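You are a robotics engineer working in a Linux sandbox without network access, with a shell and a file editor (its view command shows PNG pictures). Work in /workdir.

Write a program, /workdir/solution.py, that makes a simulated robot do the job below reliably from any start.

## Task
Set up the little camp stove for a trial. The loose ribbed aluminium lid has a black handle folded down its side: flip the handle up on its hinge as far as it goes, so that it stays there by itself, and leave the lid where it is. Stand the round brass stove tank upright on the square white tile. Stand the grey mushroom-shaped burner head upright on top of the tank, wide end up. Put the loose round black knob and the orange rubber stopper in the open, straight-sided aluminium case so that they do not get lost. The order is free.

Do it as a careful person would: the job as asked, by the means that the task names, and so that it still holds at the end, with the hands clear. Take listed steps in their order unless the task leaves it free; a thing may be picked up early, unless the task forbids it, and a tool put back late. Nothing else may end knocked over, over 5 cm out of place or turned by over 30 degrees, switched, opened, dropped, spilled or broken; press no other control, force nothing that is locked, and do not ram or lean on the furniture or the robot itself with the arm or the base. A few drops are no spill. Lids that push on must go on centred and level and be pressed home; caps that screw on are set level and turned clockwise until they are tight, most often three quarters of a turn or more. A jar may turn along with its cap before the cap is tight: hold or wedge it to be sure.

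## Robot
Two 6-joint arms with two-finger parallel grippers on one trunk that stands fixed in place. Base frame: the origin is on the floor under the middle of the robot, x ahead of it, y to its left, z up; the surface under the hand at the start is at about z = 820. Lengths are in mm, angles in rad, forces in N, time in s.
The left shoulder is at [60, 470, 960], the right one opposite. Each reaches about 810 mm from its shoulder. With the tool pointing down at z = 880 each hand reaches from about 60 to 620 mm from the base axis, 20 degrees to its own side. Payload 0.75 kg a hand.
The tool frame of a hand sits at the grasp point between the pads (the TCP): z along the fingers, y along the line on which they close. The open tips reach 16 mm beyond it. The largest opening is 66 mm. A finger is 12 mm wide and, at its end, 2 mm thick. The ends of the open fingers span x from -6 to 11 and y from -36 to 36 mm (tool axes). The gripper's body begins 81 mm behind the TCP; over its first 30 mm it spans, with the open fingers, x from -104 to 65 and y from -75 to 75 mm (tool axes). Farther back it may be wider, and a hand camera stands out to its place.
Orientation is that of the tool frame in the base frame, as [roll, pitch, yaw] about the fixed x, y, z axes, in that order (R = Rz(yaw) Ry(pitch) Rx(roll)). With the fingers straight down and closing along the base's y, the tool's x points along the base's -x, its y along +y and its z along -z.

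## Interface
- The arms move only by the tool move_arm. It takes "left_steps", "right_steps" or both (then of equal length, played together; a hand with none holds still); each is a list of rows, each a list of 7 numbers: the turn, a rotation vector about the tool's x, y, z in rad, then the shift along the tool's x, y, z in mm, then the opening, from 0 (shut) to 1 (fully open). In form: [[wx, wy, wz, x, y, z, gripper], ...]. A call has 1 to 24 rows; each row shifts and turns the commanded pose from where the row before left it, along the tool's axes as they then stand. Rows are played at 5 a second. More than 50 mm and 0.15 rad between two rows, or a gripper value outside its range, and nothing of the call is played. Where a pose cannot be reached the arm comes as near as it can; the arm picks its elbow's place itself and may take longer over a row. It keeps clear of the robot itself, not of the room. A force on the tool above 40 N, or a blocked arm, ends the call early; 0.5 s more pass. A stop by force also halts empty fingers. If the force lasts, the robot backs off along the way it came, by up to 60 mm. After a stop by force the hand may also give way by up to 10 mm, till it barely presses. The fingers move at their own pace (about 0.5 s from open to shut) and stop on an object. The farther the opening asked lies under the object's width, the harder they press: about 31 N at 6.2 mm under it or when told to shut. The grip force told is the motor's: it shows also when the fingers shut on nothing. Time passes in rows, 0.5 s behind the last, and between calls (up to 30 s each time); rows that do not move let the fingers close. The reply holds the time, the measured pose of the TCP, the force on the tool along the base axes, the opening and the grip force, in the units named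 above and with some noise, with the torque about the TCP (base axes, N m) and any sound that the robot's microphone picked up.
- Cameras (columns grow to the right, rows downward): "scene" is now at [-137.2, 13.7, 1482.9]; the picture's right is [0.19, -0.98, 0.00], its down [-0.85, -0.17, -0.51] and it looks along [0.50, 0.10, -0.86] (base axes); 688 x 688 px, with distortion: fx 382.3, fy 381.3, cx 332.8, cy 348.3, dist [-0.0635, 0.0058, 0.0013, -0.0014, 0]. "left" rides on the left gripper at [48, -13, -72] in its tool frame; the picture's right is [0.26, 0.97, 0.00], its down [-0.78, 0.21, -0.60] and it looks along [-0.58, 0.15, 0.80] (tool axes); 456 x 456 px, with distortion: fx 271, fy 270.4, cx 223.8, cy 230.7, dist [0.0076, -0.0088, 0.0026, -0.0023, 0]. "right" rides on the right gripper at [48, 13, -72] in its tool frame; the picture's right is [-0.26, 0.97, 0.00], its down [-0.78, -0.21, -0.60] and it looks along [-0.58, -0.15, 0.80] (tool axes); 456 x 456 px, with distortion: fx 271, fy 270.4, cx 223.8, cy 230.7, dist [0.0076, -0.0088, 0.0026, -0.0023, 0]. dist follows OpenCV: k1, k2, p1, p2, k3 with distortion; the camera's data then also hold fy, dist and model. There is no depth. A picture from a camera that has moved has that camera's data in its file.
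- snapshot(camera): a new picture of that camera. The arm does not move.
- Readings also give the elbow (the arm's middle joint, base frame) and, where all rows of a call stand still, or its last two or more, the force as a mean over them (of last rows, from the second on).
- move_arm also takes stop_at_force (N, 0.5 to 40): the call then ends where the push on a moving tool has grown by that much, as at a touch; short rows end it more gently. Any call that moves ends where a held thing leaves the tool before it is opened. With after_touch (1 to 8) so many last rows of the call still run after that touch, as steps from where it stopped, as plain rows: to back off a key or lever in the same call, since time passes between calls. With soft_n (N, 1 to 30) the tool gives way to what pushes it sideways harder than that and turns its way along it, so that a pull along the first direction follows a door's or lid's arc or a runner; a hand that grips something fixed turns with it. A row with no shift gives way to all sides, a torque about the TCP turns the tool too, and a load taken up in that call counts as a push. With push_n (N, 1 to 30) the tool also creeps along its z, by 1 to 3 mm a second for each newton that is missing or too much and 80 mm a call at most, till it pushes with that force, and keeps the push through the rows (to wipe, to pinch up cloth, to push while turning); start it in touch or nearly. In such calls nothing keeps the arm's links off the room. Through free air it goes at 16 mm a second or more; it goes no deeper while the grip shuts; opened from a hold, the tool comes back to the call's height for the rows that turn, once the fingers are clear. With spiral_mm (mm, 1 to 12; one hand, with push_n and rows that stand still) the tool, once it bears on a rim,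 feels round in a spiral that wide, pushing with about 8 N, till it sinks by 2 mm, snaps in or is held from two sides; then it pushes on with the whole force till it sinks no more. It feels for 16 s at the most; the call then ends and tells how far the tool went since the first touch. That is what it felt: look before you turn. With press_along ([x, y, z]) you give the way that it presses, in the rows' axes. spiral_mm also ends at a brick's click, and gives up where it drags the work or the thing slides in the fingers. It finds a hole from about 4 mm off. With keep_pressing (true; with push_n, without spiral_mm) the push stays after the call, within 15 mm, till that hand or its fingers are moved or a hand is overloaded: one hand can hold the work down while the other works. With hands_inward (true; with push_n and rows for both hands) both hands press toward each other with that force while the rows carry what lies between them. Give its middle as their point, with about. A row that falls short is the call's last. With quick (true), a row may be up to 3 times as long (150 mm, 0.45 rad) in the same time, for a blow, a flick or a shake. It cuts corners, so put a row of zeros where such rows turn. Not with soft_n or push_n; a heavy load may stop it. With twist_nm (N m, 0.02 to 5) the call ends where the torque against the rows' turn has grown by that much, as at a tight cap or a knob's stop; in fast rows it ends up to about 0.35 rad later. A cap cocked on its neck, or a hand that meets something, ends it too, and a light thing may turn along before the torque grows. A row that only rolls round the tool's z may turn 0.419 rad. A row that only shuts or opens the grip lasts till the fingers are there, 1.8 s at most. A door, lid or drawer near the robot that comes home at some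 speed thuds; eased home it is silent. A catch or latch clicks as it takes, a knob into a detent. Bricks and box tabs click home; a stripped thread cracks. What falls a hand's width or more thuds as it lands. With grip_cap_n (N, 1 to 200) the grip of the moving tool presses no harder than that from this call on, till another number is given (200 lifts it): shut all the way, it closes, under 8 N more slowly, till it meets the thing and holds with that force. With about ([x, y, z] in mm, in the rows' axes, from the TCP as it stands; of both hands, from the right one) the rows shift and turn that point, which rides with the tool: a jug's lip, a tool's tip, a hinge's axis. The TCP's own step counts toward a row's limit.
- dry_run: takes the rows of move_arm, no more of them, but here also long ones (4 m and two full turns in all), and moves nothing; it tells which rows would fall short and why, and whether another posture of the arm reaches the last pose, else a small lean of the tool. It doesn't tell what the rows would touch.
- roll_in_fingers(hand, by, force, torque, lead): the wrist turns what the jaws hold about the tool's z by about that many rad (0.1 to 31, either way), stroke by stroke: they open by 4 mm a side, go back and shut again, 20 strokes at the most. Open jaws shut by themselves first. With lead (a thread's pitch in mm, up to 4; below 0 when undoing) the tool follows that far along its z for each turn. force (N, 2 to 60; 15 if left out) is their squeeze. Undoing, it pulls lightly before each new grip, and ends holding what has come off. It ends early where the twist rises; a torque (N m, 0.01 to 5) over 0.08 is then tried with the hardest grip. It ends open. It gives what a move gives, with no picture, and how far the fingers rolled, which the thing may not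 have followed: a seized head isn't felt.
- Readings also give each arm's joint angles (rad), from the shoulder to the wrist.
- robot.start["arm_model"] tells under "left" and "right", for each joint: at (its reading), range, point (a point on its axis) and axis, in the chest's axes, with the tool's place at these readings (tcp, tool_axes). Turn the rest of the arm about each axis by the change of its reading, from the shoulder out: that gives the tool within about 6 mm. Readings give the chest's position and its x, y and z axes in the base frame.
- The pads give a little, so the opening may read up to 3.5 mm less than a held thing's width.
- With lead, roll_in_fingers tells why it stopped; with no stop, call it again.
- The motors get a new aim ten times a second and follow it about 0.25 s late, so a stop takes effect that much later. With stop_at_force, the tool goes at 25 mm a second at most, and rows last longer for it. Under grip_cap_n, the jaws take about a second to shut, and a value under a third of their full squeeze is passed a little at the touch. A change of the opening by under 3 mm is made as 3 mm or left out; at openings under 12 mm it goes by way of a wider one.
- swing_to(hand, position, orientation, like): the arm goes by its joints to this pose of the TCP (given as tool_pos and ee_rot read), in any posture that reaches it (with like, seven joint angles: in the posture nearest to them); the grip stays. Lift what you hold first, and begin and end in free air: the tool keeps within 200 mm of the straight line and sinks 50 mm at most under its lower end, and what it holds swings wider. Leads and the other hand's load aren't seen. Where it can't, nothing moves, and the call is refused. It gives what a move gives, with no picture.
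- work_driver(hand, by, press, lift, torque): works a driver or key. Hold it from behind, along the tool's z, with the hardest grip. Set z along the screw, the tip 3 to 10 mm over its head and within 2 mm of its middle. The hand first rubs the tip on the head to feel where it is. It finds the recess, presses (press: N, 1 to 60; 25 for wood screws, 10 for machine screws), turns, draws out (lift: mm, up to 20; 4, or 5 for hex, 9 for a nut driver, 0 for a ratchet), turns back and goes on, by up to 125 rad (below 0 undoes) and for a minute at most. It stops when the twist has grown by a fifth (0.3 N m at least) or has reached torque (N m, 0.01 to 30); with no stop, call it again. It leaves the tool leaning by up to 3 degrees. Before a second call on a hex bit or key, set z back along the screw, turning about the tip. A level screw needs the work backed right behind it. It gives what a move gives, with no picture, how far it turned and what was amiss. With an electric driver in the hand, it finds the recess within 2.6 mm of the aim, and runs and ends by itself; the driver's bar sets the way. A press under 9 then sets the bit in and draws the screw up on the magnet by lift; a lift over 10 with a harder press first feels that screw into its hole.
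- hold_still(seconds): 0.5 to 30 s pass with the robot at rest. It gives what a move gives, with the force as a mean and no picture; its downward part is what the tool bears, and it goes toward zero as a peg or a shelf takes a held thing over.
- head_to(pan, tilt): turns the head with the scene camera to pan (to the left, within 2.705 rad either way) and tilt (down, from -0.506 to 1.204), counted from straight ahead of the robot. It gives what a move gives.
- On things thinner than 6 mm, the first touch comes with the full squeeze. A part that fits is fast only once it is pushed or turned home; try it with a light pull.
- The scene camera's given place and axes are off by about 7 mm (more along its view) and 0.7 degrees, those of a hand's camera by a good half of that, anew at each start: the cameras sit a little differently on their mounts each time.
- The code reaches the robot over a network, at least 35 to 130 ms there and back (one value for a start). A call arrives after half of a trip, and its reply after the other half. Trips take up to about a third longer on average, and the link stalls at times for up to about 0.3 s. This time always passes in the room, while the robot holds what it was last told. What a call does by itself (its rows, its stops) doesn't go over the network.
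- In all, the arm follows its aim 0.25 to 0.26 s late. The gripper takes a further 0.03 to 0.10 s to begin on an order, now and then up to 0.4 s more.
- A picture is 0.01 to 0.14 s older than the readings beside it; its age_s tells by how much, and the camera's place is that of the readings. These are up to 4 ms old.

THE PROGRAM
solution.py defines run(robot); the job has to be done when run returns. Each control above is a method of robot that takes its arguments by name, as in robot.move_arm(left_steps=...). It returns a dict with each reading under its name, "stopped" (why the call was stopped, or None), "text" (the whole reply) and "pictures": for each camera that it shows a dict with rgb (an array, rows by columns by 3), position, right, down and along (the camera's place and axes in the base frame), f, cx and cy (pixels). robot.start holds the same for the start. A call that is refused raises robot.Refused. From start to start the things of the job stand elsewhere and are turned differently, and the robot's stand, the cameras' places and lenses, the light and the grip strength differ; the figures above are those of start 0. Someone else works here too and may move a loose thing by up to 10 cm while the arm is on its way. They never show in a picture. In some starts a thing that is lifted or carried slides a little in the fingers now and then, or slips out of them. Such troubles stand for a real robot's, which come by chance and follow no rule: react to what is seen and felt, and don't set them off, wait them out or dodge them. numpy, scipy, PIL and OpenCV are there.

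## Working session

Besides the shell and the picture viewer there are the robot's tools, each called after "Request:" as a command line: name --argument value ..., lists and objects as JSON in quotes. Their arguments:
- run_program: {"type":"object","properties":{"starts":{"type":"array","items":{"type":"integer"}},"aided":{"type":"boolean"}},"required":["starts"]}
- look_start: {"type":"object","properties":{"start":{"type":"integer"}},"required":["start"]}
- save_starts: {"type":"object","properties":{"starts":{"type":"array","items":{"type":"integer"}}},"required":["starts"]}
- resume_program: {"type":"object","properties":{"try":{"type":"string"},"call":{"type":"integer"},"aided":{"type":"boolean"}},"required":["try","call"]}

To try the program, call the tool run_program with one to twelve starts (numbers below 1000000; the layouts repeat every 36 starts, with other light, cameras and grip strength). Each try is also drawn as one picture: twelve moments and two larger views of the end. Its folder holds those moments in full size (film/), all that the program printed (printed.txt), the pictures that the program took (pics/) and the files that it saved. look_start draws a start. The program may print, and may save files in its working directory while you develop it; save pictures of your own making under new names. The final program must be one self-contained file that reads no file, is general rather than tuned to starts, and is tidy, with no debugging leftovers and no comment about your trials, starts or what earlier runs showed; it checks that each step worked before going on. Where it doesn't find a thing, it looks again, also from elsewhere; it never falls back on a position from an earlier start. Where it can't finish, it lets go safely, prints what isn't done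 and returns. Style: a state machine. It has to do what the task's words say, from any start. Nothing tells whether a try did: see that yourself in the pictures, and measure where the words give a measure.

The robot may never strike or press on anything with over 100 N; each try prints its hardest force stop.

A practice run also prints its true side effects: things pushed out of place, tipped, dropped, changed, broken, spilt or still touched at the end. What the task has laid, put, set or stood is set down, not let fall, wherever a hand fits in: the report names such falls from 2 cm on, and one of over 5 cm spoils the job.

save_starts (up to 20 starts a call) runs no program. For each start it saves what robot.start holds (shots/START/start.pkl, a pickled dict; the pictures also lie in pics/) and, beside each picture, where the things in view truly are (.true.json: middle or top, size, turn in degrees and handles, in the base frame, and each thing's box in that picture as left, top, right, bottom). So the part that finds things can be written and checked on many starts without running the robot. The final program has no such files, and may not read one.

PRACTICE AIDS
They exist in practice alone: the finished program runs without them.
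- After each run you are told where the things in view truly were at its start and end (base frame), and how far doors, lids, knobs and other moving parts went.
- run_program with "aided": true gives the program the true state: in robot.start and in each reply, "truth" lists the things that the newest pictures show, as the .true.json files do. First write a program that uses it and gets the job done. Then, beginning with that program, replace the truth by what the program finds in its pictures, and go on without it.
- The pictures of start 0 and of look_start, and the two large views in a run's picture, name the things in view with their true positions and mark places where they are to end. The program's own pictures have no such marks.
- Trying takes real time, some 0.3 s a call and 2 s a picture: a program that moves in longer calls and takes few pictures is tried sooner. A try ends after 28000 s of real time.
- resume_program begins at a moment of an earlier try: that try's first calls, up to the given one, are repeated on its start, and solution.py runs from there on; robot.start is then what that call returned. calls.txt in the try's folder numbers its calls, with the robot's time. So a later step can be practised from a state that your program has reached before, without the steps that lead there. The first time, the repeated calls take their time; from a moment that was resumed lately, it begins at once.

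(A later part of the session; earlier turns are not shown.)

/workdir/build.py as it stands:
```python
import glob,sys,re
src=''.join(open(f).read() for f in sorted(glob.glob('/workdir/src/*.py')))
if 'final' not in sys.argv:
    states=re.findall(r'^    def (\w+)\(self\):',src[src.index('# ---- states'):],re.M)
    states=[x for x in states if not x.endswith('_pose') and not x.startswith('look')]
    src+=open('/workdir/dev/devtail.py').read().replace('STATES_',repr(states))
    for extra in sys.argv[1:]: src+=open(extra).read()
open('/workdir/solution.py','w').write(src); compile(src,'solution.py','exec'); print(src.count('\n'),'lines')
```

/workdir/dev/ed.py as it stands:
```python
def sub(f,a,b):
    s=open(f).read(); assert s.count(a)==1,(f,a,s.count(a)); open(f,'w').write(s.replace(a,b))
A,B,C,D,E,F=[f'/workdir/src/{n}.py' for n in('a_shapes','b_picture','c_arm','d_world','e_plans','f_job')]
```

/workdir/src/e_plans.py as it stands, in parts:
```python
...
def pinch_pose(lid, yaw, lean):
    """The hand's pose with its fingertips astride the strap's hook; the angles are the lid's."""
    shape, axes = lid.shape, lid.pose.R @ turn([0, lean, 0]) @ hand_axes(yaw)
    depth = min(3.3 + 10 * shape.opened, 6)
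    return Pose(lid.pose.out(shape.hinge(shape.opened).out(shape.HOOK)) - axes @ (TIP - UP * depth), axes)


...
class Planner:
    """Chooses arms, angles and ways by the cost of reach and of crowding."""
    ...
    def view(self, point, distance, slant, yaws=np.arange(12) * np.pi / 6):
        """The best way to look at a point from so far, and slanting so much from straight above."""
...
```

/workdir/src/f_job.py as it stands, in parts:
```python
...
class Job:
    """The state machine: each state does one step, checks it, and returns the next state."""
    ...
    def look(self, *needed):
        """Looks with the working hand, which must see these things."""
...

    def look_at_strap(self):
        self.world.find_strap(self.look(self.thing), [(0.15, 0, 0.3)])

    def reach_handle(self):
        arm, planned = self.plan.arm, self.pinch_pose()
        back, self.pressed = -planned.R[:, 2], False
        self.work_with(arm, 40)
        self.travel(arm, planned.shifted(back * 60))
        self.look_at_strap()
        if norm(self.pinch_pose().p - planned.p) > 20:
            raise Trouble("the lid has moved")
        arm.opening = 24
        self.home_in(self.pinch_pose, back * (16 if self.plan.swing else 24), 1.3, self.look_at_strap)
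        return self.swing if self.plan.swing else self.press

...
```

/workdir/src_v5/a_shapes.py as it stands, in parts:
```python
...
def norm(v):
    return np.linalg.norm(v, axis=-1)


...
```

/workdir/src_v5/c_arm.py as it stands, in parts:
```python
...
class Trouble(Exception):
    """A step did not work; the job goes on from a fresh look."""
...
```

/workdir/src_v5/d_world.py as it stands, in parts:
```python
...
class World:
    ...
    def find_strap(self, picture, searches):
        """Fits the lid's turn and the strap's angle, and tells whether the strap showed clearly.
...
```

Request:
run_program --starts '[0,7,31,1,6,2,4,14]' --aided true

```text
start 0: the program ran to its end; ended at 554 s after 278 calls; force stops 0; side effects: ribbed tin handle was not taken as far as it goes; picture: runs/025_start0/film.png
truly, at the start (base frame, mm): stove case handle middle [338.0, -112.0, 860.0], turned to -0.0 degrees (shut 0.0, open 90.0); stove knob middle [276.0, -152.0, 829.0], turned -54.0 degrees; ribbed stove case middle [410.0, 80.0, 857.0], turned -90.0 degrees; rubber stopper middle [324.0, 62.0, 833.0], turned 178.0 degrees; small brass stove tank middle [262.0, -49.0, 853.0], turned 86.0 degrees; glue drip tile middle [365.0, 348.0, 823.0], turned -160.0 degrees; stove burner head middle [351.0, 210.0, 845.0], turned 55.0 degrees; ribbed stove case cover middle [390.0, -100.0, 849.0], turned -90.0 degrees; pump plunger middle [530.0, 0.0, 830.0], slid to 0.0 (shut 0.0, open 90.0); brass hand pump middle [530.0, 70.0, 830.0], turned 90.0 degrees; wire brush middle [450.0, -320.0, 840.0], turned -82.0 degrees; lighter trigger middle [574.0, -9.0, 829.0], slid to -0.0 (shut 0.0, open 9.0); filler cap middle [563.0, 397.0, 968.0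], turned -90.0 degrees; long gas lighter middle [586.0, -33.0, 829.0], turned -90.0 degrees; fuel valve wheel middle [654.0, 324.0, 989.0], turned to 0.0 degrees (shut 0.0, open 180.0)
truly, at the end (base frame, mm): stove case handle middle [305.0, -115.0, 840.0], turned to 70.8 degrees (shut 0.0, open 90.0); stove knob middle [276.0, -152.0, 829.0], turned -54.0 degrees; ribbed stove case middle [410.0, 80.0, 857.0], turned -90.0 degrees; rubber stopper middle [324.0, 62.0, 833.0], turned 178.0 degrees; small brass stove tank middle [366.0, 346.0, 859.0], turned 122.0 degrees; glue drip tile middle [366.0, 348.0, 823.0], turned -160.0 degrees; stove burner head middle [367.0, 346.0, 917.0], turned 46.0 degrees; wire brush middle [450.0, -320.0, 840.0], turned -82.0 degrees; filler cap middle [563.0, 397.0, 968.0], turned -90.0 degrees; looped generator tube middle [630.0, 396.0, 1069.0], turned -90.0 degrees; lantern mantle middle [651.0, 424.0, 1089.0], turned -90.0 degrees; lantern mantle middle [651.0, 381.0, 1088.0], turned -90.0 degrees; ribbed stove case cover middle [393.0, -97.0, 849.0], turned -91.0 degrees; pressure lantern middle [640.0, 400.0, 1052.0], turned -90.0 degrees; fuel valve wheel middle [654.0, 324.0, 989.0], turned to 0.0 degrees (shut 0.0, open 180.0); lantern bail middle [670.0, 358.0, 1003.0], turned to -0.0 degrees (shut 0.0, open 160.0)
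truly, parts that move: stove case handle turns from 0 (shut) to 90 (open) degrees: -0 at the start, -0 to 73.2 on the way, 70.8 at the end; pump plunger slides from 0 (shut) to 90 (open) mm: 0 at the start, 0 to 0 on the way, 0 at the end; lighter trigger slides from 0 (shut) to 9 (open) mm: -0 at the start, -0 to -0 on the way, -0 at the end; fuel valve wheel turns from 0 (shut) to 180 (open) degrees: 0 at the start, 0 to 0 on the way, 0 at the end; generator jam nut turns from 0 (shut) to 1440 (open) degrees: 0 at the start, 0 to 0 on the way, 0 at the end; lantern bail turns from 0 (shut) to 160 (open) degrees: -0 at the start, -0 to -0 on the way, -0 at the end
BLIND ('case',)
reach_handle: the lid is not seen
reach_handle: the lid is not seen
reach_handle: the lid is not seen
reach_handle: the lid is not seen
reach_handle: the lid is not seen
reach_handle: the lid is not seen
not done: the knob is not seen in its place (case)
not done: the stopper is not seen in its place (case)
not done: the lid's handle is not seen at its stop
calls 278 t 553.7 real 613 cpu 87

start 7: the program ran to its end; ended at 494 s after 240 calls; force stops 0; side effects: none; picture: runs/025_start7/film.png
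truly, at the start (base frame, mm): stove case handle middle [338.0, -112.0, 860.0], turned to -0.0 degrees (shut 0.0, open 90.0); stove knob middle [242.0, -129.0, 829.0], turned -159.0 degrees; ribbed stove case middle [372.0, 28.0, 857.0], turned 2.0 degrees; rubber stopper middle [239.0, 126.0, 833.0], turned -23.0 degrees; small brass stove tank middle [253.0, 29.0, 853.0], turned -49.0 degrees; glue drip tile middle [416.0, 216.0, 823.0], turned 90.0 degrees; stove burner head middle [319.0, 154.0, 845.0], turned -28.0 degrees; ribbed stove case cover middle [390.0, -100.0, 849.0], turned -90.0 degrees; brass hand pump middle [530.0, 70.0, 830.0], turned 90.0 degrees; pump plunger middle [530.0, 0.0, 830.0], slid to 0.0 (shut 0.0, open 90.0); wire brush middle [450.0, -320.0, 840.0], turned -82.0 degrees; lighter trigger middle [574.0, -9.0, 829.0], slid to -0.0 (shut 0.0, open 9.0); filler cap middle [563.0, 397.0, 968.0], turned -90.0 degrees; long gas lighter middle [586.0, -33.0, 829.0], turned -90.0 degrees; fuel valve wheel middle [654.0, 324.0, 989.0], turned to 0.0 degrees (shut 0.0, open 180.0)
truly, at the end (base frame, mm): stove case handle middle [303.0, -106.0, 828.0], turned to 90.0 degrees (shut 0.0, open 90.0); stove knob middle [372.0, 22.0, 833.0], turned 71.0 degrees; ribbed stove case middle [372.0, 28.0, 857.0], turned 2.0 degrees; rubber stopper middle [373.0, 25.0, 855.0], turned -20.0 degrees; small brass stove tank middle [253.0, 29.0, 853.0], turned -49.0 degrees; glue drip tile middle [416.0, 216.0, 823.0], turned 90.0 degrees; stove burner head middle [267.0, -64.0, 845.0], turned 75.0 degrees; wire brush middle [450.0, -320.0, 840.0], turned -82.0 degrees; filler cap middle [563.0, 397.0, 968.0], turned -90.0 degrees; looped generator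 tube middle [630.0, 396.0, 1069.0], turned -90.0 degrees; lantern mantle middle [651.0, 424.0, 1089.0], turned -90.0 degrees; lantern mantle middle [651.0, 381.0, 1088.0], turned -90.0 degrees; ribbed stove case cover middle [393.0, -84.0, 849.0], turned -89.0 degrees; pressure lantern middle [640.0, 400.0, 1052.0], turned -90.0 degrees; fuel valve wheel middle [654.0, 324.0, 989.0], turned to 0.0 degrees (shut 0.0, open 180.0); lantern bail middle [670.0, 358.0, 1003.0], turned to -0.0 degrees (shut 0.0, open 160.0)
truly, parts that move: stove case handle turns from 0 (shut) to 90 (open) degrees: -0 at the start, -0 to 90 on the way, 90 at the end; pump plunger slides from 0 (shut) to 90 (open) mm: 0 at the start, 0 to 0 on the way, 0 at the end; lighter trigger slides from 0 (shut) to 9 (open) mm: -0 at the start, -0 to -0 on the way, -0 at the end; fuel valve wheel turns from 0 (shut) to 180 (open) degrees: 0 at the start, 0 to 0 on the way, 0 at the end; generator jam nut turns from 0 (shut) to 1440 (open) degrees: 0 at the start, 0 to 0 on the way, 0 at the end; lantern bail turns from 0 (shut) to 160 (open) degrees: -0 at the start, -0 to -0 on the way, -0 at the end
BLIND ('tile',)
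not done: the tank is not seen in its place (tile)
not done: the head is not seen in its place (tank)
calls 240 t 493.6 real 624 cpu 87

start 31: the program ran to its end; ended at 377 s after 215 calls; force stops 0; side effects: ribbed tin handle was not taken as far as it goes; picture: runs/025_start31/film.png
truly, at the start (base frame, mm): stove case handle middle [338.0, -161.0, 860.0], turned to -0.0 degrees (shut 0.0, open 90.0); stove knob middle [271.0, -169.0, 829.0], turned -101.0 degrees; ribbed stove case middle [406.0, 47.0, 857.0], turned -3.0 degrees; rubber stopper middle [241.0, 34.0, 833.0], turned 81.0 degrees; small brass stove tank middle [263.0, -39.0, 853.0], turned 13.0 degrees; glue drip tile middle [375.0, 299.0, 823.0], turned -150.0 degrees; stove burner head middle [273.0, 99.0, 845.0], turned 13.0 degrees; ribbed stove case cover middle [390.0, -150.0, 849.0], turned -90.0 degrees; wire brush middle [450.0, -370.0, 840.0], turned -82.0 degrees; brass hand pump middle [530.0, 20.0, 830.0], turned 90.0 degrees; pump plunger middle [530.0, -50.0, 830.0], slid to 0.0 (shut 0.0, open 90.0); lighter trigger middle [574.0, -59.0, 829.0], slid to -0.0 (shut 0.0, open 9.0); long gas lighter middle [586.0, -83.0, 829.0], turned -90.0 degrees; filler cap middle [563.0, 347.0, 968.0], turned -90.0 degrees; fuel valve wheel middle [654.0, 274.0, 989.0], turned to 0.0 degrees (shut 0.0, open 180.0)
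truly, at the end (base frame, mm): stove case handle middle [338.0, -161.0, 860.0], turned to -0.0 degrees (shut 0.0, open 90.0); stove knob middle [412.0, 47.0, 833.0], turned -86.0 degrees; ribbed stove case middle [407.0, 47.0, 857.0], turned -3.0 degrees; small brass stove tank middle [376.0, 299.0, 859.0], turned 53.0 degrees; glue drip tile middle [375.0, 299.0, 823.0], turned -150.0 degrees; stove burner head middle [377.0, 299.0, 917.0], turned 29.0 degrees; wire brush middle [450.0, -370.0, 840.0], turned -82.0 degrees; filler cap middle [563.0, 347.0, 968.0], turned -90.0 degrees; ribbed stove case cover middle [390.0, -150.0, 849.0], turned -90.0 degrees; looped generator tube middle [630.0, 346.0, 1069.0], turned -90.0 degrees; lantern mantle middle [651.0, 374.0, 1089.0], turned -90.0 degrees; lantern mantle middle [651.0, 331.0, 1088.0], turned -90.0 degrees; pressure lantern middle [640.0, 350.0, 1052.0], turned -90.0 degrees; fuel valve wheel middle [654.0, 274.0, 989.0], turned to 0.0 degrees (shut 0.0, open 180.0)
truly, parts that move: stove case handle turns from 0 (shut) to 90 (open) degrees: -0 at the start, -0 to -0 on the way, -0 at the end; pump plunger slides from 0 (shut) to 90 (open) mm: 0 at the start, 0 to 0 on the way, 0 at the end; lighter trigger slides from 0 (shut) to 9 (open) mm: -0 at the start, -0 to -0 on the way, -0 at the end; fuel valve wheel turns from 0 (shut) to 180 (open) degrees: 0 at the start, 0 to 0 on the way, 0 at the end; lantern bail turns from 0 (shut) to 160 (open) degrees: -0 at the start, -0 to -0 on the way, -0 at the end; generator jam nut turns from 0 (shut) to 1440 (open) degrees: 0 at the start, 0 to 0 on the way, 0 at the end
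BLIND ('lid',)
not done: the lid's handle is not seen at its stop
calls 215 t 377.0 real 466 cpu 39

start 1: the program ran to its end; ended at 452 s after 239 calls; force stops 0; side effects: none; picture: runs/025_start1/film.png
truly, at the start (base frame, mm): stove case handle middle [338.0, -211.0, 860.0], turned to -0.0 degrees (shut 0.0, open 90.0); stove knob middle [295.0, -179.0, 829.0], turned 124.0 degrees; ribbed stove case middle [402.0, 42.0, 857.0], turned -83.0 degrees; rubber stopper middle [332.0, -87.0, 833.0], turned -157.0 degrees; small brass stove tank middle [267.0, -92.0, 853.0], turned -2.0 degrees; glue drip tile middle [432.0, 281.0, 823.0], turned 71.0 degrees; stove burner head middle [257.0, 67.0, 845.0], turned -84.0 degrees; ribbed stove case cover middle [390.0, -200.0, 849.0], turned -90.0 degrees; brass hand pump middle [530.0, -30.0, 830.0], turned 90.0 degrees; filler cap middle [563.0, 297.0, 968.0], turned -90.0 degrees; pump plunger middle [530.0, -100.0, 830.0], slid to 0.0 (shut 0.0, open 90.0); wire brush middle [450.0, -420.0, 840.0], turned -82.0 degrees; fuel valve wheel middle [654.0, 224.0, 989.0], turned to 0.0 degrees (shut 0.0, open 180.0); lighter trigger middle [574.0, -109.0, 829.0], slid to -0.0 (shut 0.0, open 9.0); long gas lighter middle [586.0, -133.0, 829.0], turned -90.0 degrees; looped generator tube middle [630.0, 296.0, 1069.0], turned -90.0 degrees
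truly, at the end (base frame, mm): stove case handle middle [301.0, -214.0, 828.0], turned to 90.0 degrees (shut 0.0, open 90.0); stove knob middle [295.0, -179.0, 829.0], turned 124.0 degrees; ribbed stove case middle [402.0, 42.0, 857.0], turned -83.0 degrees; small brass stove tank middle [432.0, 282.0, 859.0], turned 14.0 degrees; glue drip tile middle [432.0, 281.0, 823.0], turned 71.0 degrees; stove burner head middle [431.0, 282.0, 917.0], turned -168.0 degrees; wire brush middle [450.0, -420.0, 840.0], turned -82.0 degrees; ribbed stove case cover middle [391.0, -191.0, 849.0], turned -88.0 degrees; filler cap middle [563.0, 297.0, 968.0], turned -90.0 degrees; looped generator tube middle [630.0, 296.0, 1069.0], turned -90.0 degrees; lantern mantle middle [651.0, 324.0, 1089.0], turned -90.0 degrees; lantern mantle middle [651.0, 281.0, 1088.0], turned -90.0 degrees; pressure lantern middle [640.0, 300.0, 1052.0], turned -90.0 degrees
truly, parts that move: stove case handle turns from 0 (shut) to 90 (open) degrees: -0 at the start, -0 to 90 on the way, 90 at the end; pump plunger slides from 0 (shut) to 90 (open) mm: 0 at the start, 0 to 0 on the way, 0 at the end; fuel valve wheel turns from 0 (shut) to 180 (open) degrees: 0 at the start, 0 to 0 on the way, 0 at the end; lighter trigger slides from 0 (shut) to 9 (open) mm: -0 at the start, -0 to -0 on the way, -0 at the end; generator jam nut turns from 0 (shut) to 1440 (open) degrees: 0 at the start, 0 to 0 on the way, 0 at the end; lantern bail turns from 0 (shut) to 160 (open) degrees: -0 at the start, -0 to -0 on the way, -0 at the end
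BLIND ('knob',)
not done: the knob is not seen in its place (case)
calls 239 t 451.5 real 501 cpu 67

start 6: the program ran to its end; ended at 427 s after 215 calls; force stops 0; side effects: none; picture: runs/025_start6/film.png
truly, at the start (base frame, mm): stove case handle middle [388.0, -211.0, 860.0], turned to -0.0 degrees (shut 0.0, open 90.0); stove knob middle [318.0, -254.0, 829.0], turned -155.0 degrees; ribbed stove case middle [447.0, 42.0, 857.0], turned -39.0 degrees; rubber stopper middle [335.0, 46.0, 833.0], turned -152.0 degrees; small brass stove tank middle [419.0, -88.0, 853.0], turned 94.0 degrees; glue drip tile middle [450.0, 198.0, 823.0], turned 169.0 degrees; stove burner head middle [349.0, 236.0, 845.0], turned 6.0 degrees; ribbed stove case cover middle [440.0, -200.0, 849.0], turned -90.0 degrees; pump plunger middle [580.0, -100.0, 830.0], slid to 0.0 (shut 0.0, open 90.0); brass hand pump middle [580.0, -30.0, 830.0], turned 90.0 degrees; lighter trigger middle [624.0, -109.0, 829.0], slid to -0.0 (shut 0.0, open 9.0); wire brush middle [500.0, -420.0, 840.0], turned -82.0 degrees; filler cap middle [613.0, 297.0, 968.0], turned -90.0 degrees; long gas lighter middle [636.0, -133.0, 829.0], turned -90.0 degrees
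truly, at the end (base frame, mm): stove case handle middle [355.0, -215.0, 828.0], turned to 90.0 degrees (shut 0.0, open 90.0); stove knob middle [462.0, 40.0, 833.0], turned -76.0 degrees; ribbed stove case middle [448.0, 43.0, 857.0], turned -39.0 degrees; rubber stopper middle [460.0, 42.0, 855.0], turned -149.0 degrees; small brass stove tank middle [419.0, -88.0, 853.0], turned 94.0 degrees; glue drip tile middle [450.0, 198.0, 823.0], turned 169.0 degrees; stove burner head middle [349.0, 236.0, 845.0], turned 6.0 degrees; wire brush middle [500.0, -420.0, 840.0], turned -82.0 degrees; ribbed stove case cover middle [444.0, -191.0, 849.0], turned -87.0 degrees; filler cap middle [613.0, 297.0, 968.0], turned -90.0 degrees
truly, parts that move: stove case handle turns from 0 (shut) to 90 (open) degrees: -0 at the start, -0 to 90 on the way, 90 at the end; pump plunger slides from 0 (shut) to 90 (open) mm: 0 at the start, 0 to 0 on the way, 0 at the end; lighter trigger slides from 0 (shut) to 9 (open) mm: -0 at the start, -0 to -0 on the way, -0 at the end; fuel valve wheel turns from 0 (shut) to 180 (open) degrees: 0 at the start, 0 to 0 on the way, 0 at the end; lantern bail turns from 0 (shut) to 160 (open) degrees: -0 at the start, -0 to -0 on the way, -0 at the end; generator jam nut turns from 0 (shut) to 1440 (open) degrees: 0 at the start, 0 to 0 on the way, 0 at the end
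BLIND ('tank',)
not done: the tank is not seen in its place (tile)
not done: the head is not seen in its place (tank)
calls 215 t 426.5 real 480 cpu 71

start 2: the program ran to its end; ended at 478 s after 254 calls; force stops 0; side effects: none; picture: runs/025_start2/film.png
truly, at the start (base frame, mm): stove case handle middle [388.0, -112.0, 860.0], turned to -0.0 degrees (shut 0.0, open 90.0); stove knob middle [306.0, -125.0, 829.0], turned -38.0 degrees; ribbed stove case middle [440.0, 85.0, 857.0], turned -55.0 degrees; rubber stopper middle [322.0, 152.0, 833.0], turned -174.0 degrees; small brass stove tank middle [301.0, 30.0, 853.0], turned 28.0 degrees; glue drip tile middle [493.0, 252.0, 823.0], turned -94.0 degrees; stove burner head middle [302.0, 312.0, 845.0], turned 133.0 degrees; ribbed stove case cover middle [440.0, -100.0, 849.0], turned -90.0 degrees; filler cap middle [613.0, 397.0, 968.0], turned -90.0 degrees; looped generator tube middle [680.0, 396.0, 1069.0], turned -90.0 degrees; fuel valve wheel middle [704.0, 324.0, 989.0], turned to 0.0 degrees (shut 0.0, open 180.0); brass hand pump middle [580.0, 70.0, 830.0], turned 90.0 degrees; lantern mantle middle [701.0, 381.0, 1088.0], turned -90.0 degrees; lantern bail middle [720.0, 358.0, 1003.0], turned to -0.0 degrees (shut 0.0, open 160.0); lantern mantle middle [701.0, 424.0, 1089.0], turned -90.0 degrees; pump plunger middle [580.0, 0.0, 830.0], slid to 0.0 (shut 0.0, open 90.0)
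truly, at the end (base frame, mm): stove case handle middle [355.0, -114.0, 828.0], turned to 90.0 degrees (shut 0.0, open 90.0); stove knob middle [431.0, 76.0, 833.0], turned -136.0 degrees; ribbed stove case middle [439.0, 82.0, 857.0], turned -54.0 degrees; rubber stopper middle [461.0, 103.0, 837.0], turned 154.0 degrees; small brass stove tank middle [495.0, 252.0, 859.0], turned -57.0 degrees; glue drip tile middle [493.0, 252.0, 823.0], turned -94.0 degrees; stove burner head middle [302.0, 312.0, 845.0], turned 133.0 degrees; wire brush middle [500.0, -320.0, 840.0], turned -82.0 degrees; filler cap middle [613.0, 397.0, 968.0], turned -90.0 degrees; looped generator tube middle [680.0, 396.0, 1069.0], turned -90.0 degrees; ribbed stove case cover middle [446.0, -94.0, 849.0], turned -90.0 degrees
truly, parts that move: stove case handle turns from 0 (shut) to 90 (open) degrees: -0 at the start, -0 to 90 on the way, 90 at the end; fuel valve wheel turns from 0 (shut) to 180 (open) degrees: 0 at the start, 0 to 0 on the way, 0 at the end; lantern bail turns from 0 (shut) to 160 (open) degrees: -0 at the start, -0 to -0 on the way, -0 at the end; pump plunger slides from 0 (shut) to 90 (open) mm: 0 at the start, 0 to 0 on the way, 0 at the end; lighter trigger slides from 0 (shut) to 9 (open) mm: -0 at the start, -0 to -0 on the way, -0 at the end
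BLIND ('head',)
not done: the head is not seen in its place (tank)
calls 254 t 477.4 real 554 cpu 74

start 4: the program ran to its end; ended at 719 s after 337 calls; force stops 0; side effects: ribbed tin handle was not taken as far as it goes; picture: runs/025_start4/film.png
truly, at the start (base frame, mm): stove case handle middle [338.0, -161.0, 860.0], turned to -0.0 degrees (shut 0.0, open 90.0); stove knob middle [281.0, -115.0, 829.0], turned 99.0 degrees; ribbed stove case middle [420.0, 106.0, 857.0], turned -6.0 degrees; rubber stopper middle [300.0, 57.0, 833.0], turned -9.0 degrees; small brass stove tank middle [296.0, -15.0, 853.0], turned -46.0 degrees; glue drip tile middle [346.0, 338.0, 823.0], turned 134.0 degrees; stove burner head middle [288.0, 185.0, 845.0], turned 54.0 degrees; ribbed stove case cover middle [390.0, -150.0, 849.0], turned -90.0 degrees; brass hand pump middle [530.0, 20.0, 830.0], turned 90.0 degrees; pump plunger middle [530.0, -50.0, 830.0], slid to 0.0 (shut 0.0, open 90.0); filler cap middle [563.0, 347.0, 968.0], turned -90.0 degrees; lighter trigger middle [574.0, -59.0, 829.0], slid to -0.0 (shut 0.0, open 9.0); long gas lighter middle [586.0, -83.0, 829.0], turned -90.0 degrees; fuel valve wheel middle [654.0, 274.0, 989.0], turned to 0.0 degrees (shut 0.0, open 180.0); looped generator tube middle [630.0, 346.0, 1069.0], turned -90.0 degrees; lantern mantle middle [651.0, 331.0, 1088.0], turned -90.0 degrees
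truly, at the end (base frame, mm): stove case handle middle [338.0, -161.0, 860.0], turned to -0.0 degrees (shut 0.0, open 90.0); stove knob middle [281.0, -115.0, 829.0], turned 99.0 degrees; ribbed stove case middle [420.0, 106.0, 857.0], turned -6.0 degrees; rubber stopper middle [300.0, 57.0, 833.0], turned -9.0 degrees; small brass stove tank middle [296.0, -15.0, 853.0], turned -46.0 degrees; glue drip tile middle [346.0, 338.0, 823.0], turned 134.0 degrees; stove burner head middle [288.0, 185.0, 845.0], turned 54.0 degrees; wire brush middle [450.0, -370.0, 840.0], turned -82.0 degrees; filler cap middle [563.0, 347.0, 968.0], turned -90.0 degrees; ribbed stove case cover middle [390.0, -150.0, 849.0], turned -90.0 degrees; looped generator tube middle [630.0, 346.0, 1069.0], turned -90.0 degrees; lantern mantle middle [651.0, 374.0, 1089.0], turned -90.0 degrees; lantern mantle middle [651.0, 331.0, 1088.0], turned -90.0 degrees; pressure lantern middle [640.0, 350.0, 1052.0], turned -90.0 degrees
truly, parts that move: stove case handle turns from 0 (shut) to 90 (open) degrees: -0 at the start, -0 to -0 on the way, -0 at the end; pump plunger slides from 0 (shut) to 90 (open) mm: 0 at the start, 0 to 0 on the way, 0 at the end; lighter trigger slides from 0 (shut) to 9 (open) mm: -0 at the start, -0 to -0 on the way, -0 at the end; fuel valve wheel turns from 0 (shut) to 180 (open) degrees: 0 at the start, 0 to 0 on the way, 0 at the end; generator jam nut turns from 0 (shut) to 1440 (open) degrees: 0 at the start, 0 to 0 on the way, 0 at the end; lantern bail turns from 0 (shut) to 160 (open) degrees: -0 at the start, -0 to -0 on the way, -0 at the end
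BLIND ('tile', 'tank', 'lid', 'case', 'stopper', 'knob', 'head')
not done: the tank is not seen in its place (tile)
not done: the knob is not seen in its place (case)
not done: the stopper is not seen in its place (case)
not done: the head is not seen in its place (tank)
not done: the lid's handle is not seen at its stop
calls 337 t 719.3 real 622 cpu 24

start 14: the program ran to its end; ended at 468 s after 211 calls; force stops 0; side effects: none; picture: runs/025_start14/film.png
truly, at the start (base frame, mm): stove case handle middle [338.0, -112.0, 860.0], turned to -0.0 degrees (shut 0.0, open 90.0); stove knob middle [245.0, -116.0, 829.0], turned -35.0 degrees; ribbed stove case middle [429.0, 86.0, 857.0], turned -80.0 degrees; rubber stopper middle [293.0, 62.0, 833.0], turned -105.0 degrees; small brass stove tank middle [274.0, -22.0, 853.0], turned 144.0 degrees; glue drip tile middle [404.0, 281.0, 823.0], turned 60.0 degrees; stove burner head middle [283.0, 160.0, 845.0], turned 71.0 degrees; ribbed stove case cover middle [390.0, -100.0, 849.0], turned -90.0 degrees; brass hand pump middle [530.0, 70.0, 830.0], turned 90.0 degrees; filler cap middle [563.0, 397.0, 968.0], turned -90.0 degrees; pump plunger middle [530.0, 0.0, 830.0], slid to 0.0 (shut 0.0, open 90.0); wire brush middle [450.0, -320.0, 840.0], turned -82.0 degrees; fuel valve wheel middle [654.0, 324.0, 989.0], turned to 0.0 degrees (shut 0.0, open 180.0); long gas lighter middle [586.0, -33.0, 829.0], turned -90.0 degrees; lighter trigger middle [574.0, -9.0, 829.0], slid to -0.0 (shut 0.0, open 9.0); looped generator tube middle [630.0, 396.0, 1069.0], turned -90.0 degrees
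truly, at the end (base frame, mm): stove case handle middle [305.0, -107.0, 828.0], turned to 90.0 degrees (shut 0.0, open 90.0); stove knob middle [431.0, 77.0, 833.0], turned 7.0 degrees; ribbed stove case middle [428.0, 86.0, 857.0], turned -80.0 degrees; rubber stopper middle [293.0, 62.0, 833.0], turned -105.0 degrees; small brass stove tank middle [274.0, -22.0, 853.0], turned 144.0 degrees; glue drip tile middle [404.0, 281.0, 823.0], turned 60.0 degrees; stove burner head middle [355.0, 199.0, 845.0], turned 69.0 degrees; wire brush middle [450.0, -320.0, 840.0], turned -82.0 degrees; filler cap middle [563.0, 397.0, 968.0], turned -90.0 degrees; looped generator tube middle [630.0, 396.0, 1069.0], turned -90.0 degrees; lantern mantle middle [651.0, 424.0, 1089.0], turned -90.0 degrees; lantern mantle middle [651.0, 381.0, 1088.0], turned -90.0 degrees; ribbed stove case cover middle [396.0, -86.0, 849.0], turned -90.0 degrees; pressure lantern middle [640.0, 400.0, 1052.0], turned -90.0 degrees; fuel valve wheel middle [654.0, 324.0, 989.0], turned to 0.0 degrees (shut 0.0, open 180.0); lantern bail middle [670.0, 358.0, 1003.0], turned to -0.0 degrees (shut 0.0, open 160.0)
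truly, parts that move: stove case handle turns from 0 (shut) to 90 (open) degrees: -0 at the start, -0 to 90 on the way, 90 at the end; pump plunger slides from 0 (shut) to 90 (open) mm: 0 at the start, 0 to 0 on the way, 0 at the end; fuel valve wheel turns from 0 (shut) to 180 (open) degrees: 0 at the start, 0 to 0 on the way, 0 at the end; lighter trigger slides from 0 (shut) to 9 (open) mm: -0 at the start, -0 to -0 on the way, -0 at the end; generator jam nut turns from 0 (shut) to 1440 (open) degrees: 0 at the start, 0 to 0 on the way, 0 at the end; lantern bail turns from 0 (shut) to 160 (open) degrees: -0 at the start, -0 to -0 on the way, -0 at the end
BLIND ('stopper', 'tile')
approach: something has moved
not done: the tank is not seen in its place (tile)
not done: the stopper is not seen in its place (case)
not done: the head is not seen in its place (tank)
calls 211 t 468.4 real 503 cpu 72
```

```bash
cd /workdir && awk '/VIEW_HANDLE/{f=1} f' runs/025_start0/log.txt | cut -c1-200 | head -90
```

```text
#132 t=230.2 cpu=36 VIEW_HANDLE lid
#132 t=230.2 cpu=36 REACH_HANDLE lid
   plan 17.7 right (np.float64(3.141592653589793), np.float64(-0.05)) 0.73
    #133 r at [ 358.4 -103.3  950.4] miss [-0.9  2.5  1. ] ang 0.8 gap 40.2 F [-11.4, -15.6, -3.8]
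  #134 look right: li89 kn98 MISSING case
    strap True open 0.0 yaw -167.3 true -0.0 -167.3 [390.0, -100.0, 849.0]
    #135 r at [ 355.4 -101.3  908.2] miss [-0.1 -0.6 -0.7] ang 0.4 gap 24.2 F [0.7, 2.2, 5.4]
  #136 look right: li79 kn93 MISSING case
    strap True open 0.0 yaw -167.4 true -0.0 -167.3 [390.0, -100.0, 849.0]
#136 t=240.8 cpu=38 SWING lid
    #137 r at [ 355.6 -101.7  892.1] miss [-0.8 -0.4 -0.6] ang 0.2 gap 23.8 F [1.7, 1.6, 7.4]
    open 0.0 -> 2.7
    #139 r at [ 306.9 -114.   889.6] miss [-0.5  1.7  1.7] ang 0.6 gap 2.7 F [5.7, 14.2, -6.1]
    #140 r at [ 306.8 -113.   889.5] miss [-0.4  0.7 -1.1] ang 0.4 gap 2.7 F [1.8, 3.3, 5.1]
    open 7.0 -> 7.0
    open 13.0 -> 13.3
    open 24.0 -> 24.2
    #144 r at [ 294.8 -115.3  904.8] miss [-0.  -1.   0.3] ang 0.4 gap 24.2 F [5.2, 11.7, -6.4]
    #145 r at [ 278.5 -119.6  924.2] miss [ 0.8  0.8 -0.2] ang 0.2 gap 24.2 F [5.3, 13.5, -5.8]
#145 t=256.9 cpu=38 SURVEY lid
    #147 r at [ 239.3 -431.3 1061.4] miss [ 0.7  1.3 -1.4] ang 0.9 gap 65.9 F [-8.1, 0.7, -8.1]
  #148 look scene: ti100 ta100 li83 st100 kn97 he93 MISSING case
    strap False open 41.8 yaw -167.4 true 43.0 -167.9 [392.0, -98.0, 849.0]
#148 t=263.6 cpu=41 CHOOSE lid
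   est  ti[363.4 353.1 822.9] ta[364.4 352.  859. ] li[393.4 -91.4 848.4] st[324.6  67.8 832.9] kn[ 278.6 -146.   829. ] he[365.9 351.5 917. ]
   true ti[366. 348. 823.] ta[366. 346. 859.] li[392. -98. 849.] ca[410.  80. 857.] st[324.  62. 833.] kn[ 276. -152.  829.] he[367. 346. 917.]
#148 t=263.6 cpu=41 VIEW_HANDLE lid
    #150 l at [306.  -40.7 896.9] miss [-1.2 -2.6  9.4] ang 1.7 gap 65.9 F [-9.1, 20.1, -2.0]
    #151 l at [304.9 -44.5 903.1] miss [-0.1  1.2  3.1] ang 0.2 gap 65.9 F [3.9, -8.5, -6.2]
  #152 look left: li87 MISSING case
    strap True open 41.6 yaw -168.0 true 43.0 -167.9 [392.0, -98.0, 849.0]
#152 t=273.5 cpu=43 REACH_HANDLE lid
   plan 17.7 right (np.float64(3.141592653589793), np.float64(0.2)) 0.48
    #154 l at [ 234.7  433.1 1059.3] miss [ 5.3 -3.1  0.7] ang 2.4 gap 65.9 F [5.4, -0.4, -4.2]
    #155 r at [ 301.8 -112.4  940.4] miss [1.  2.1 4.9] ang 1.1 gap 40.2 F [-6.9, -13.9, -3.0]
    #156 r at [ 302.1 -111.   942.7] miss [0.8 0.7 2.6] ang 0.5 gap 40.2 F [1.7, 1.9, -7.3]
  #157 look right: li80 kn96 MISSING case
    strap False open 41.6 yaw -168.0 true 43.0 -167.9 [392.0, -98.0, 849.0]
    #158 r at [ 312.2 -106.2  905. ] miss [-0.7 -2.4 -2.8] ang 0.5 gap 24.2 F [-0.7, 2.9, 5.9]
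    #159 r at [ 311.2 -108.2  902.2] miss [ 0.3 -0.4  0. ] ang 0.1 gap 24.2 F [-0.2, 2.2, 6.1]
  #160 look right: li76 kn88 MISSING case
    strap False open 41.6 yaw -168.1 true 43.0 -167.9 [392.0, -98.0, 849.0]
#160 t=292.5 cpu=45 SWING lid
    #161 r at [ 315.1 -108.   887.8] miss [-0.7  0.1 -1.3] ang 0.2 gap 24.2 F [-0.1, 1.9, 6.4]
    open 0.0 -> 2.7
    #163 r at [ 291.3 -115.8  873.6] miss [-1.9  2.  -1.5] ang 0.2 gap 2.7 F [1.7, 0.8, 5.0]
    #164 r at [ 289.8 -115.1  868.5] miss [-0.4  1.3  0.6] ang 0.3 gap 2.7 F [-2.4, -7.8, 4.4]
    open 7.0 -> 7.0
    open 13.0 -> 13.3
    open 24.0 -> 24.2
    #168 r at [ 277.  -118.6  880.4] miss [0.8 1.3 3.8] ang 0.6 gap 24.2 F [4.6, 13.3, -7.9]
    #169 r at [ 260.4 -123.5  898.4] miss [1.  1.8 1.4] ang 0.6 gap 24.2 F [5.7, 13.3, -7.1]
#169 t=307.5 cpu=45 SURVEY lid
    #171 r at [ 239.4 -430.3 1058.8] miss [0.6 0.3 1.2] ang 1.1 gap 65.9 F [-7.6, 0.7, -8.3]
  #172 look scene: ti100 ta100 li89 st100 kn100 he94 MISSING case
    strap True open 70.7 yaw -167.0 true 70.8 -167.9 [393.0, -97.0, 849.0]
#172 t=314.1 cpu=47 CHOOSE lid
   est  ti[363.4 353.1 822.9] ta[364.6 352.  859. ] li[394.5 -90.4 848.4] st[324.7  67.8 832.9] kn[ 278.6 -145.9  829. ] he[366.2 351.4 917. ]
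   true ti[366. 348. 823.] ta[366. 346. 859.] li[393. -97. 849.] ca[410.  80. 857.] st[324.  62. 833.] kn[ 276. -152.  829.] he[367. 346. 917.]
#172 t=314.1 cpu=47 VIEW_HANDLE lid
    #174 l at [298.3 -43.  889.3] miss [-5.5 -2.8  6.2] ang 1.7 gap 65.9 F [-6.8, 16.8, 0.2]
    #175 l at [294.5 -45.3 896.7] miss [-1.7 -0.4 -1.3] ang 0.4 gap 65.9 F [10.7, -22.1, -1.8]
  #176 look left: li91 kn75 MISSING case
    strap True open 70.1 yaw -169.2 true 70.8 -167.9 [393.0, -97.0, 849.0]
#176 t=324.2 cpu=50 REACH_HANDLE lid
   plan 25.8 right (np.float64(3.141592653589793), np.float64(-0.3)) 0.37
    #178 l at [ 239.   429.  1059.3] miss [1.  1.  0.7] ang 1.9 gap 65.9 F [4.3, -1.9, -5.7]
    #179 r at [ 317.8 -107.8  919.7] miss [-1.8  2.6  4.8] ang 0.9 gap 40.2 F [-12.6, -14.3, -2.1]
    #180 r at [ 315.2 -105.5  923.6] miss [0.7 0.3 0.9] ang 0.5 gap 40.2 F [12.8, 12.5, -2.3]
  #181 look right: li99 kn98 MISSING case
    strap False open 70.1 yaw -169.3 true 70.8 -167.9 [393.0, -97.0, 849.0]
    #182 r at [ 304.3 -106.4  884.8] miss [-1.1 -1.  -2.4] ang 0.3 gap 24.2 F [2.4, 1.3, 5.7]
    #183 r at [ 303.1 -107.8  881.7] miss [0.1 0.4 0.8] ang 0.2 gap 24.2 F [2.2, 0.5, 5.8]
  #184 look right: kn94 MISSING case
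   TROUBLE Trouble('the lid is not seen')
#184 t=343.4 cpu=51 RECOVER lid
    #187 r at [ 307.7 -105.1  902.3] miss [ 1.3 -0.9  2.6] ang 0.4 gap 24.2 F [1.3, 1.4, -8.7]
    #188 r at [ 319.4 -103.8  941.9] miss [1.4 1.3 3.3] ang 0.5 gap 24.2 F [-5.0, -6.1, -5.5]
#188 t=349.3 cpu=51 SURVEY lid
    #189 r at [ 240.  -431.  1062.8] miss [-0.   1.  -2.8] ang 1.3 gap 65.9 F [9.6, 3.7, 4.9]
  #190 look scene: ti100 ta100 li84 st100 kn100 he93 MISSING case
    strap True open 70.2 yaw -167.1 true 70.8 -167.9 [393.0, -97.0, 849.0]
#190 t=354.7 cpu=54 CHOOSE lid
   est  ti[363.3 353.1 822.9] ta[364.7 352.1 859. ] li[393.9 -90.3 848.4] st[324.7  67.8 832.9] kn[ 278.6 -145.9  829. ] he[366.2 351.4 917. ]
   true ti[366. 348. 823.] ta[366. 346. 859.] li[393. -97. 849.] ca[410.  80. 857.] st[324.  62. 833.] kn[ 276. -152.  829.] he[367. 346. 917.]
#190 t=354.7 cpu=54 VIEW_HANDLE lid
    #192 l at [294.1 -40.2 885.4] miss [-1.6 -5.2 10.3] ang 1.7 gap 65.9 F [-9.0, 19.2, -1.1]
    #193 l at [292.1 -44.7 894.9] miss [ 0.5 -0.7  0.7] ang 0.1 gap 65.9 F [6.0, -12.6, -5.3]
  #194 look left: li91 kn84 MISSING case
    strap True open 70.5 yaw -169.2 true 70.8 -167.9 [393.0, -97.0, 849.0]
```

```bash
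cd /workdir && cat > tmp/e3.py <<'EOF'
from ed import *
sub(F,'''    def look_at_strap(self):
        self.world.find_strap(self.look(self.thing), [(0.15, 0, 0.3)])
''','''    def look_at_strap(self, *needed):
        """Close to a strap that is far open, the lid itself may be out of view."""
        picture = self.look(*needed)
        if self.thing.missing:
            raise Trouble("the lid is not where it was")
        self.world.find_strap(picture, [(0.15, 0, 0.3)])
''')
sub(F,'''        self.look_at_strap()
        if norm(self.pinch_pose()''','''        self.look_at_strap(self.thing)
        if norm(self.pinch_pose()''')
EOF
PYTHONPATH=dev python3 tmp/e3.py; cat dev/x6.py
cat > dev/x8.py <<'EOF'

# handle only, with strokes cut short, to practise from angles in between
_STOPS=[(10,55),(17,62),(25,70),(32,76),(7,80),(38,66),(21,73),(13,50)]
_stroke0=Planner.stroke
def _strokeb(self):
    s=_stroke0(self); lid=self.things['lid']
    if not hasattr(self,'stops'):
        self.stops=list(_STOPS[int(round(sum(self.world.robot.start['left_tool_pos'])*10))%len(_STOPS)]); print('STOPS',self.stops)
    print('at %.1f true'%np.degrees(lid.shape.opened),_TRUTH.get('handle',{}).get('now'),s and (s.arm.side,round(float(s.angles[1]),2),round(float(s.swing),2)))
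    if s and self.stops and np.degrees(lid.shape.opened+s.swing)>self.stops[0]:
        s=s._replace(swing=max(0.06,np.radians(self.stops.pop(0))-lid.shape.opened))
    return s
Planner.stroke=_strokeb
_undone0=Job.undone
Job.undone=lambda self:[n for n in _undone0(self) if n=='knob']
EOF
python3 build.py dev/x8.py
```

```text
# handle only, with the lid's true place at each stage; the last swing falls short
def _choose(self):
    self.thing=self.things['lid']
    if self.handle_open or self.tries['lid']>=6: return None
    return self.view_handle
_choose.__name__='choose'; Job.choose=_choose
Job.undone=lambda self:[]
_in={'on':False}
def _tell(a,what):
    if not _in['on']: return
    _TRUTH.clear()
    for c in ('scene',a.side):
        rep=a.robot.snapshot(camera=c)
        if c==a.side: cv2.imwrite(f'st{a.robot.n:03d}.jpg',rep['pictures'][c]['rgb'][...,::-1])
    h=_TRUTH.get('handle',{})
    _p('      TRUE',a.robot.n,what,h.get('now'),h.get('centre'),_TRUTH.get('lid',{}).get('centre'),h.get('axis'))
_f=Arm.follow
def _follow(a,path,**o):
    if _in['on'] and len(path)>10:
        k=len(path)//3
        for part in (path[:k],path[k:2*k],path[2*k:]): _f(a,part,**o); _tell(a,'swing part')
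    else: _f(a,path,**o); _tell(a,'follow')
Arm.follow=_follow
_o=Arm.open_to
def _open(a,x): _o(a,x); _tell(a,f'open {x}')
Arm.open_to=_open
_sw=Job.swing
def _swing(self):
    if self.thing.shape.opened>0.3: self.plan=self.plan._replace(swing=self.plan.swing-0.15)
    _in['on']=True
    try: return _sw(self)
    finally: _in['on']=False
_swing.__name__='swing'; Job.swing=_swing
_pr=Job.press
def _press(self):
    _in['on']=True
    try: return _pr(self)
    finally: _in['on']=False
_press.__name__='press'; Job.press=_press
1789 lines
```

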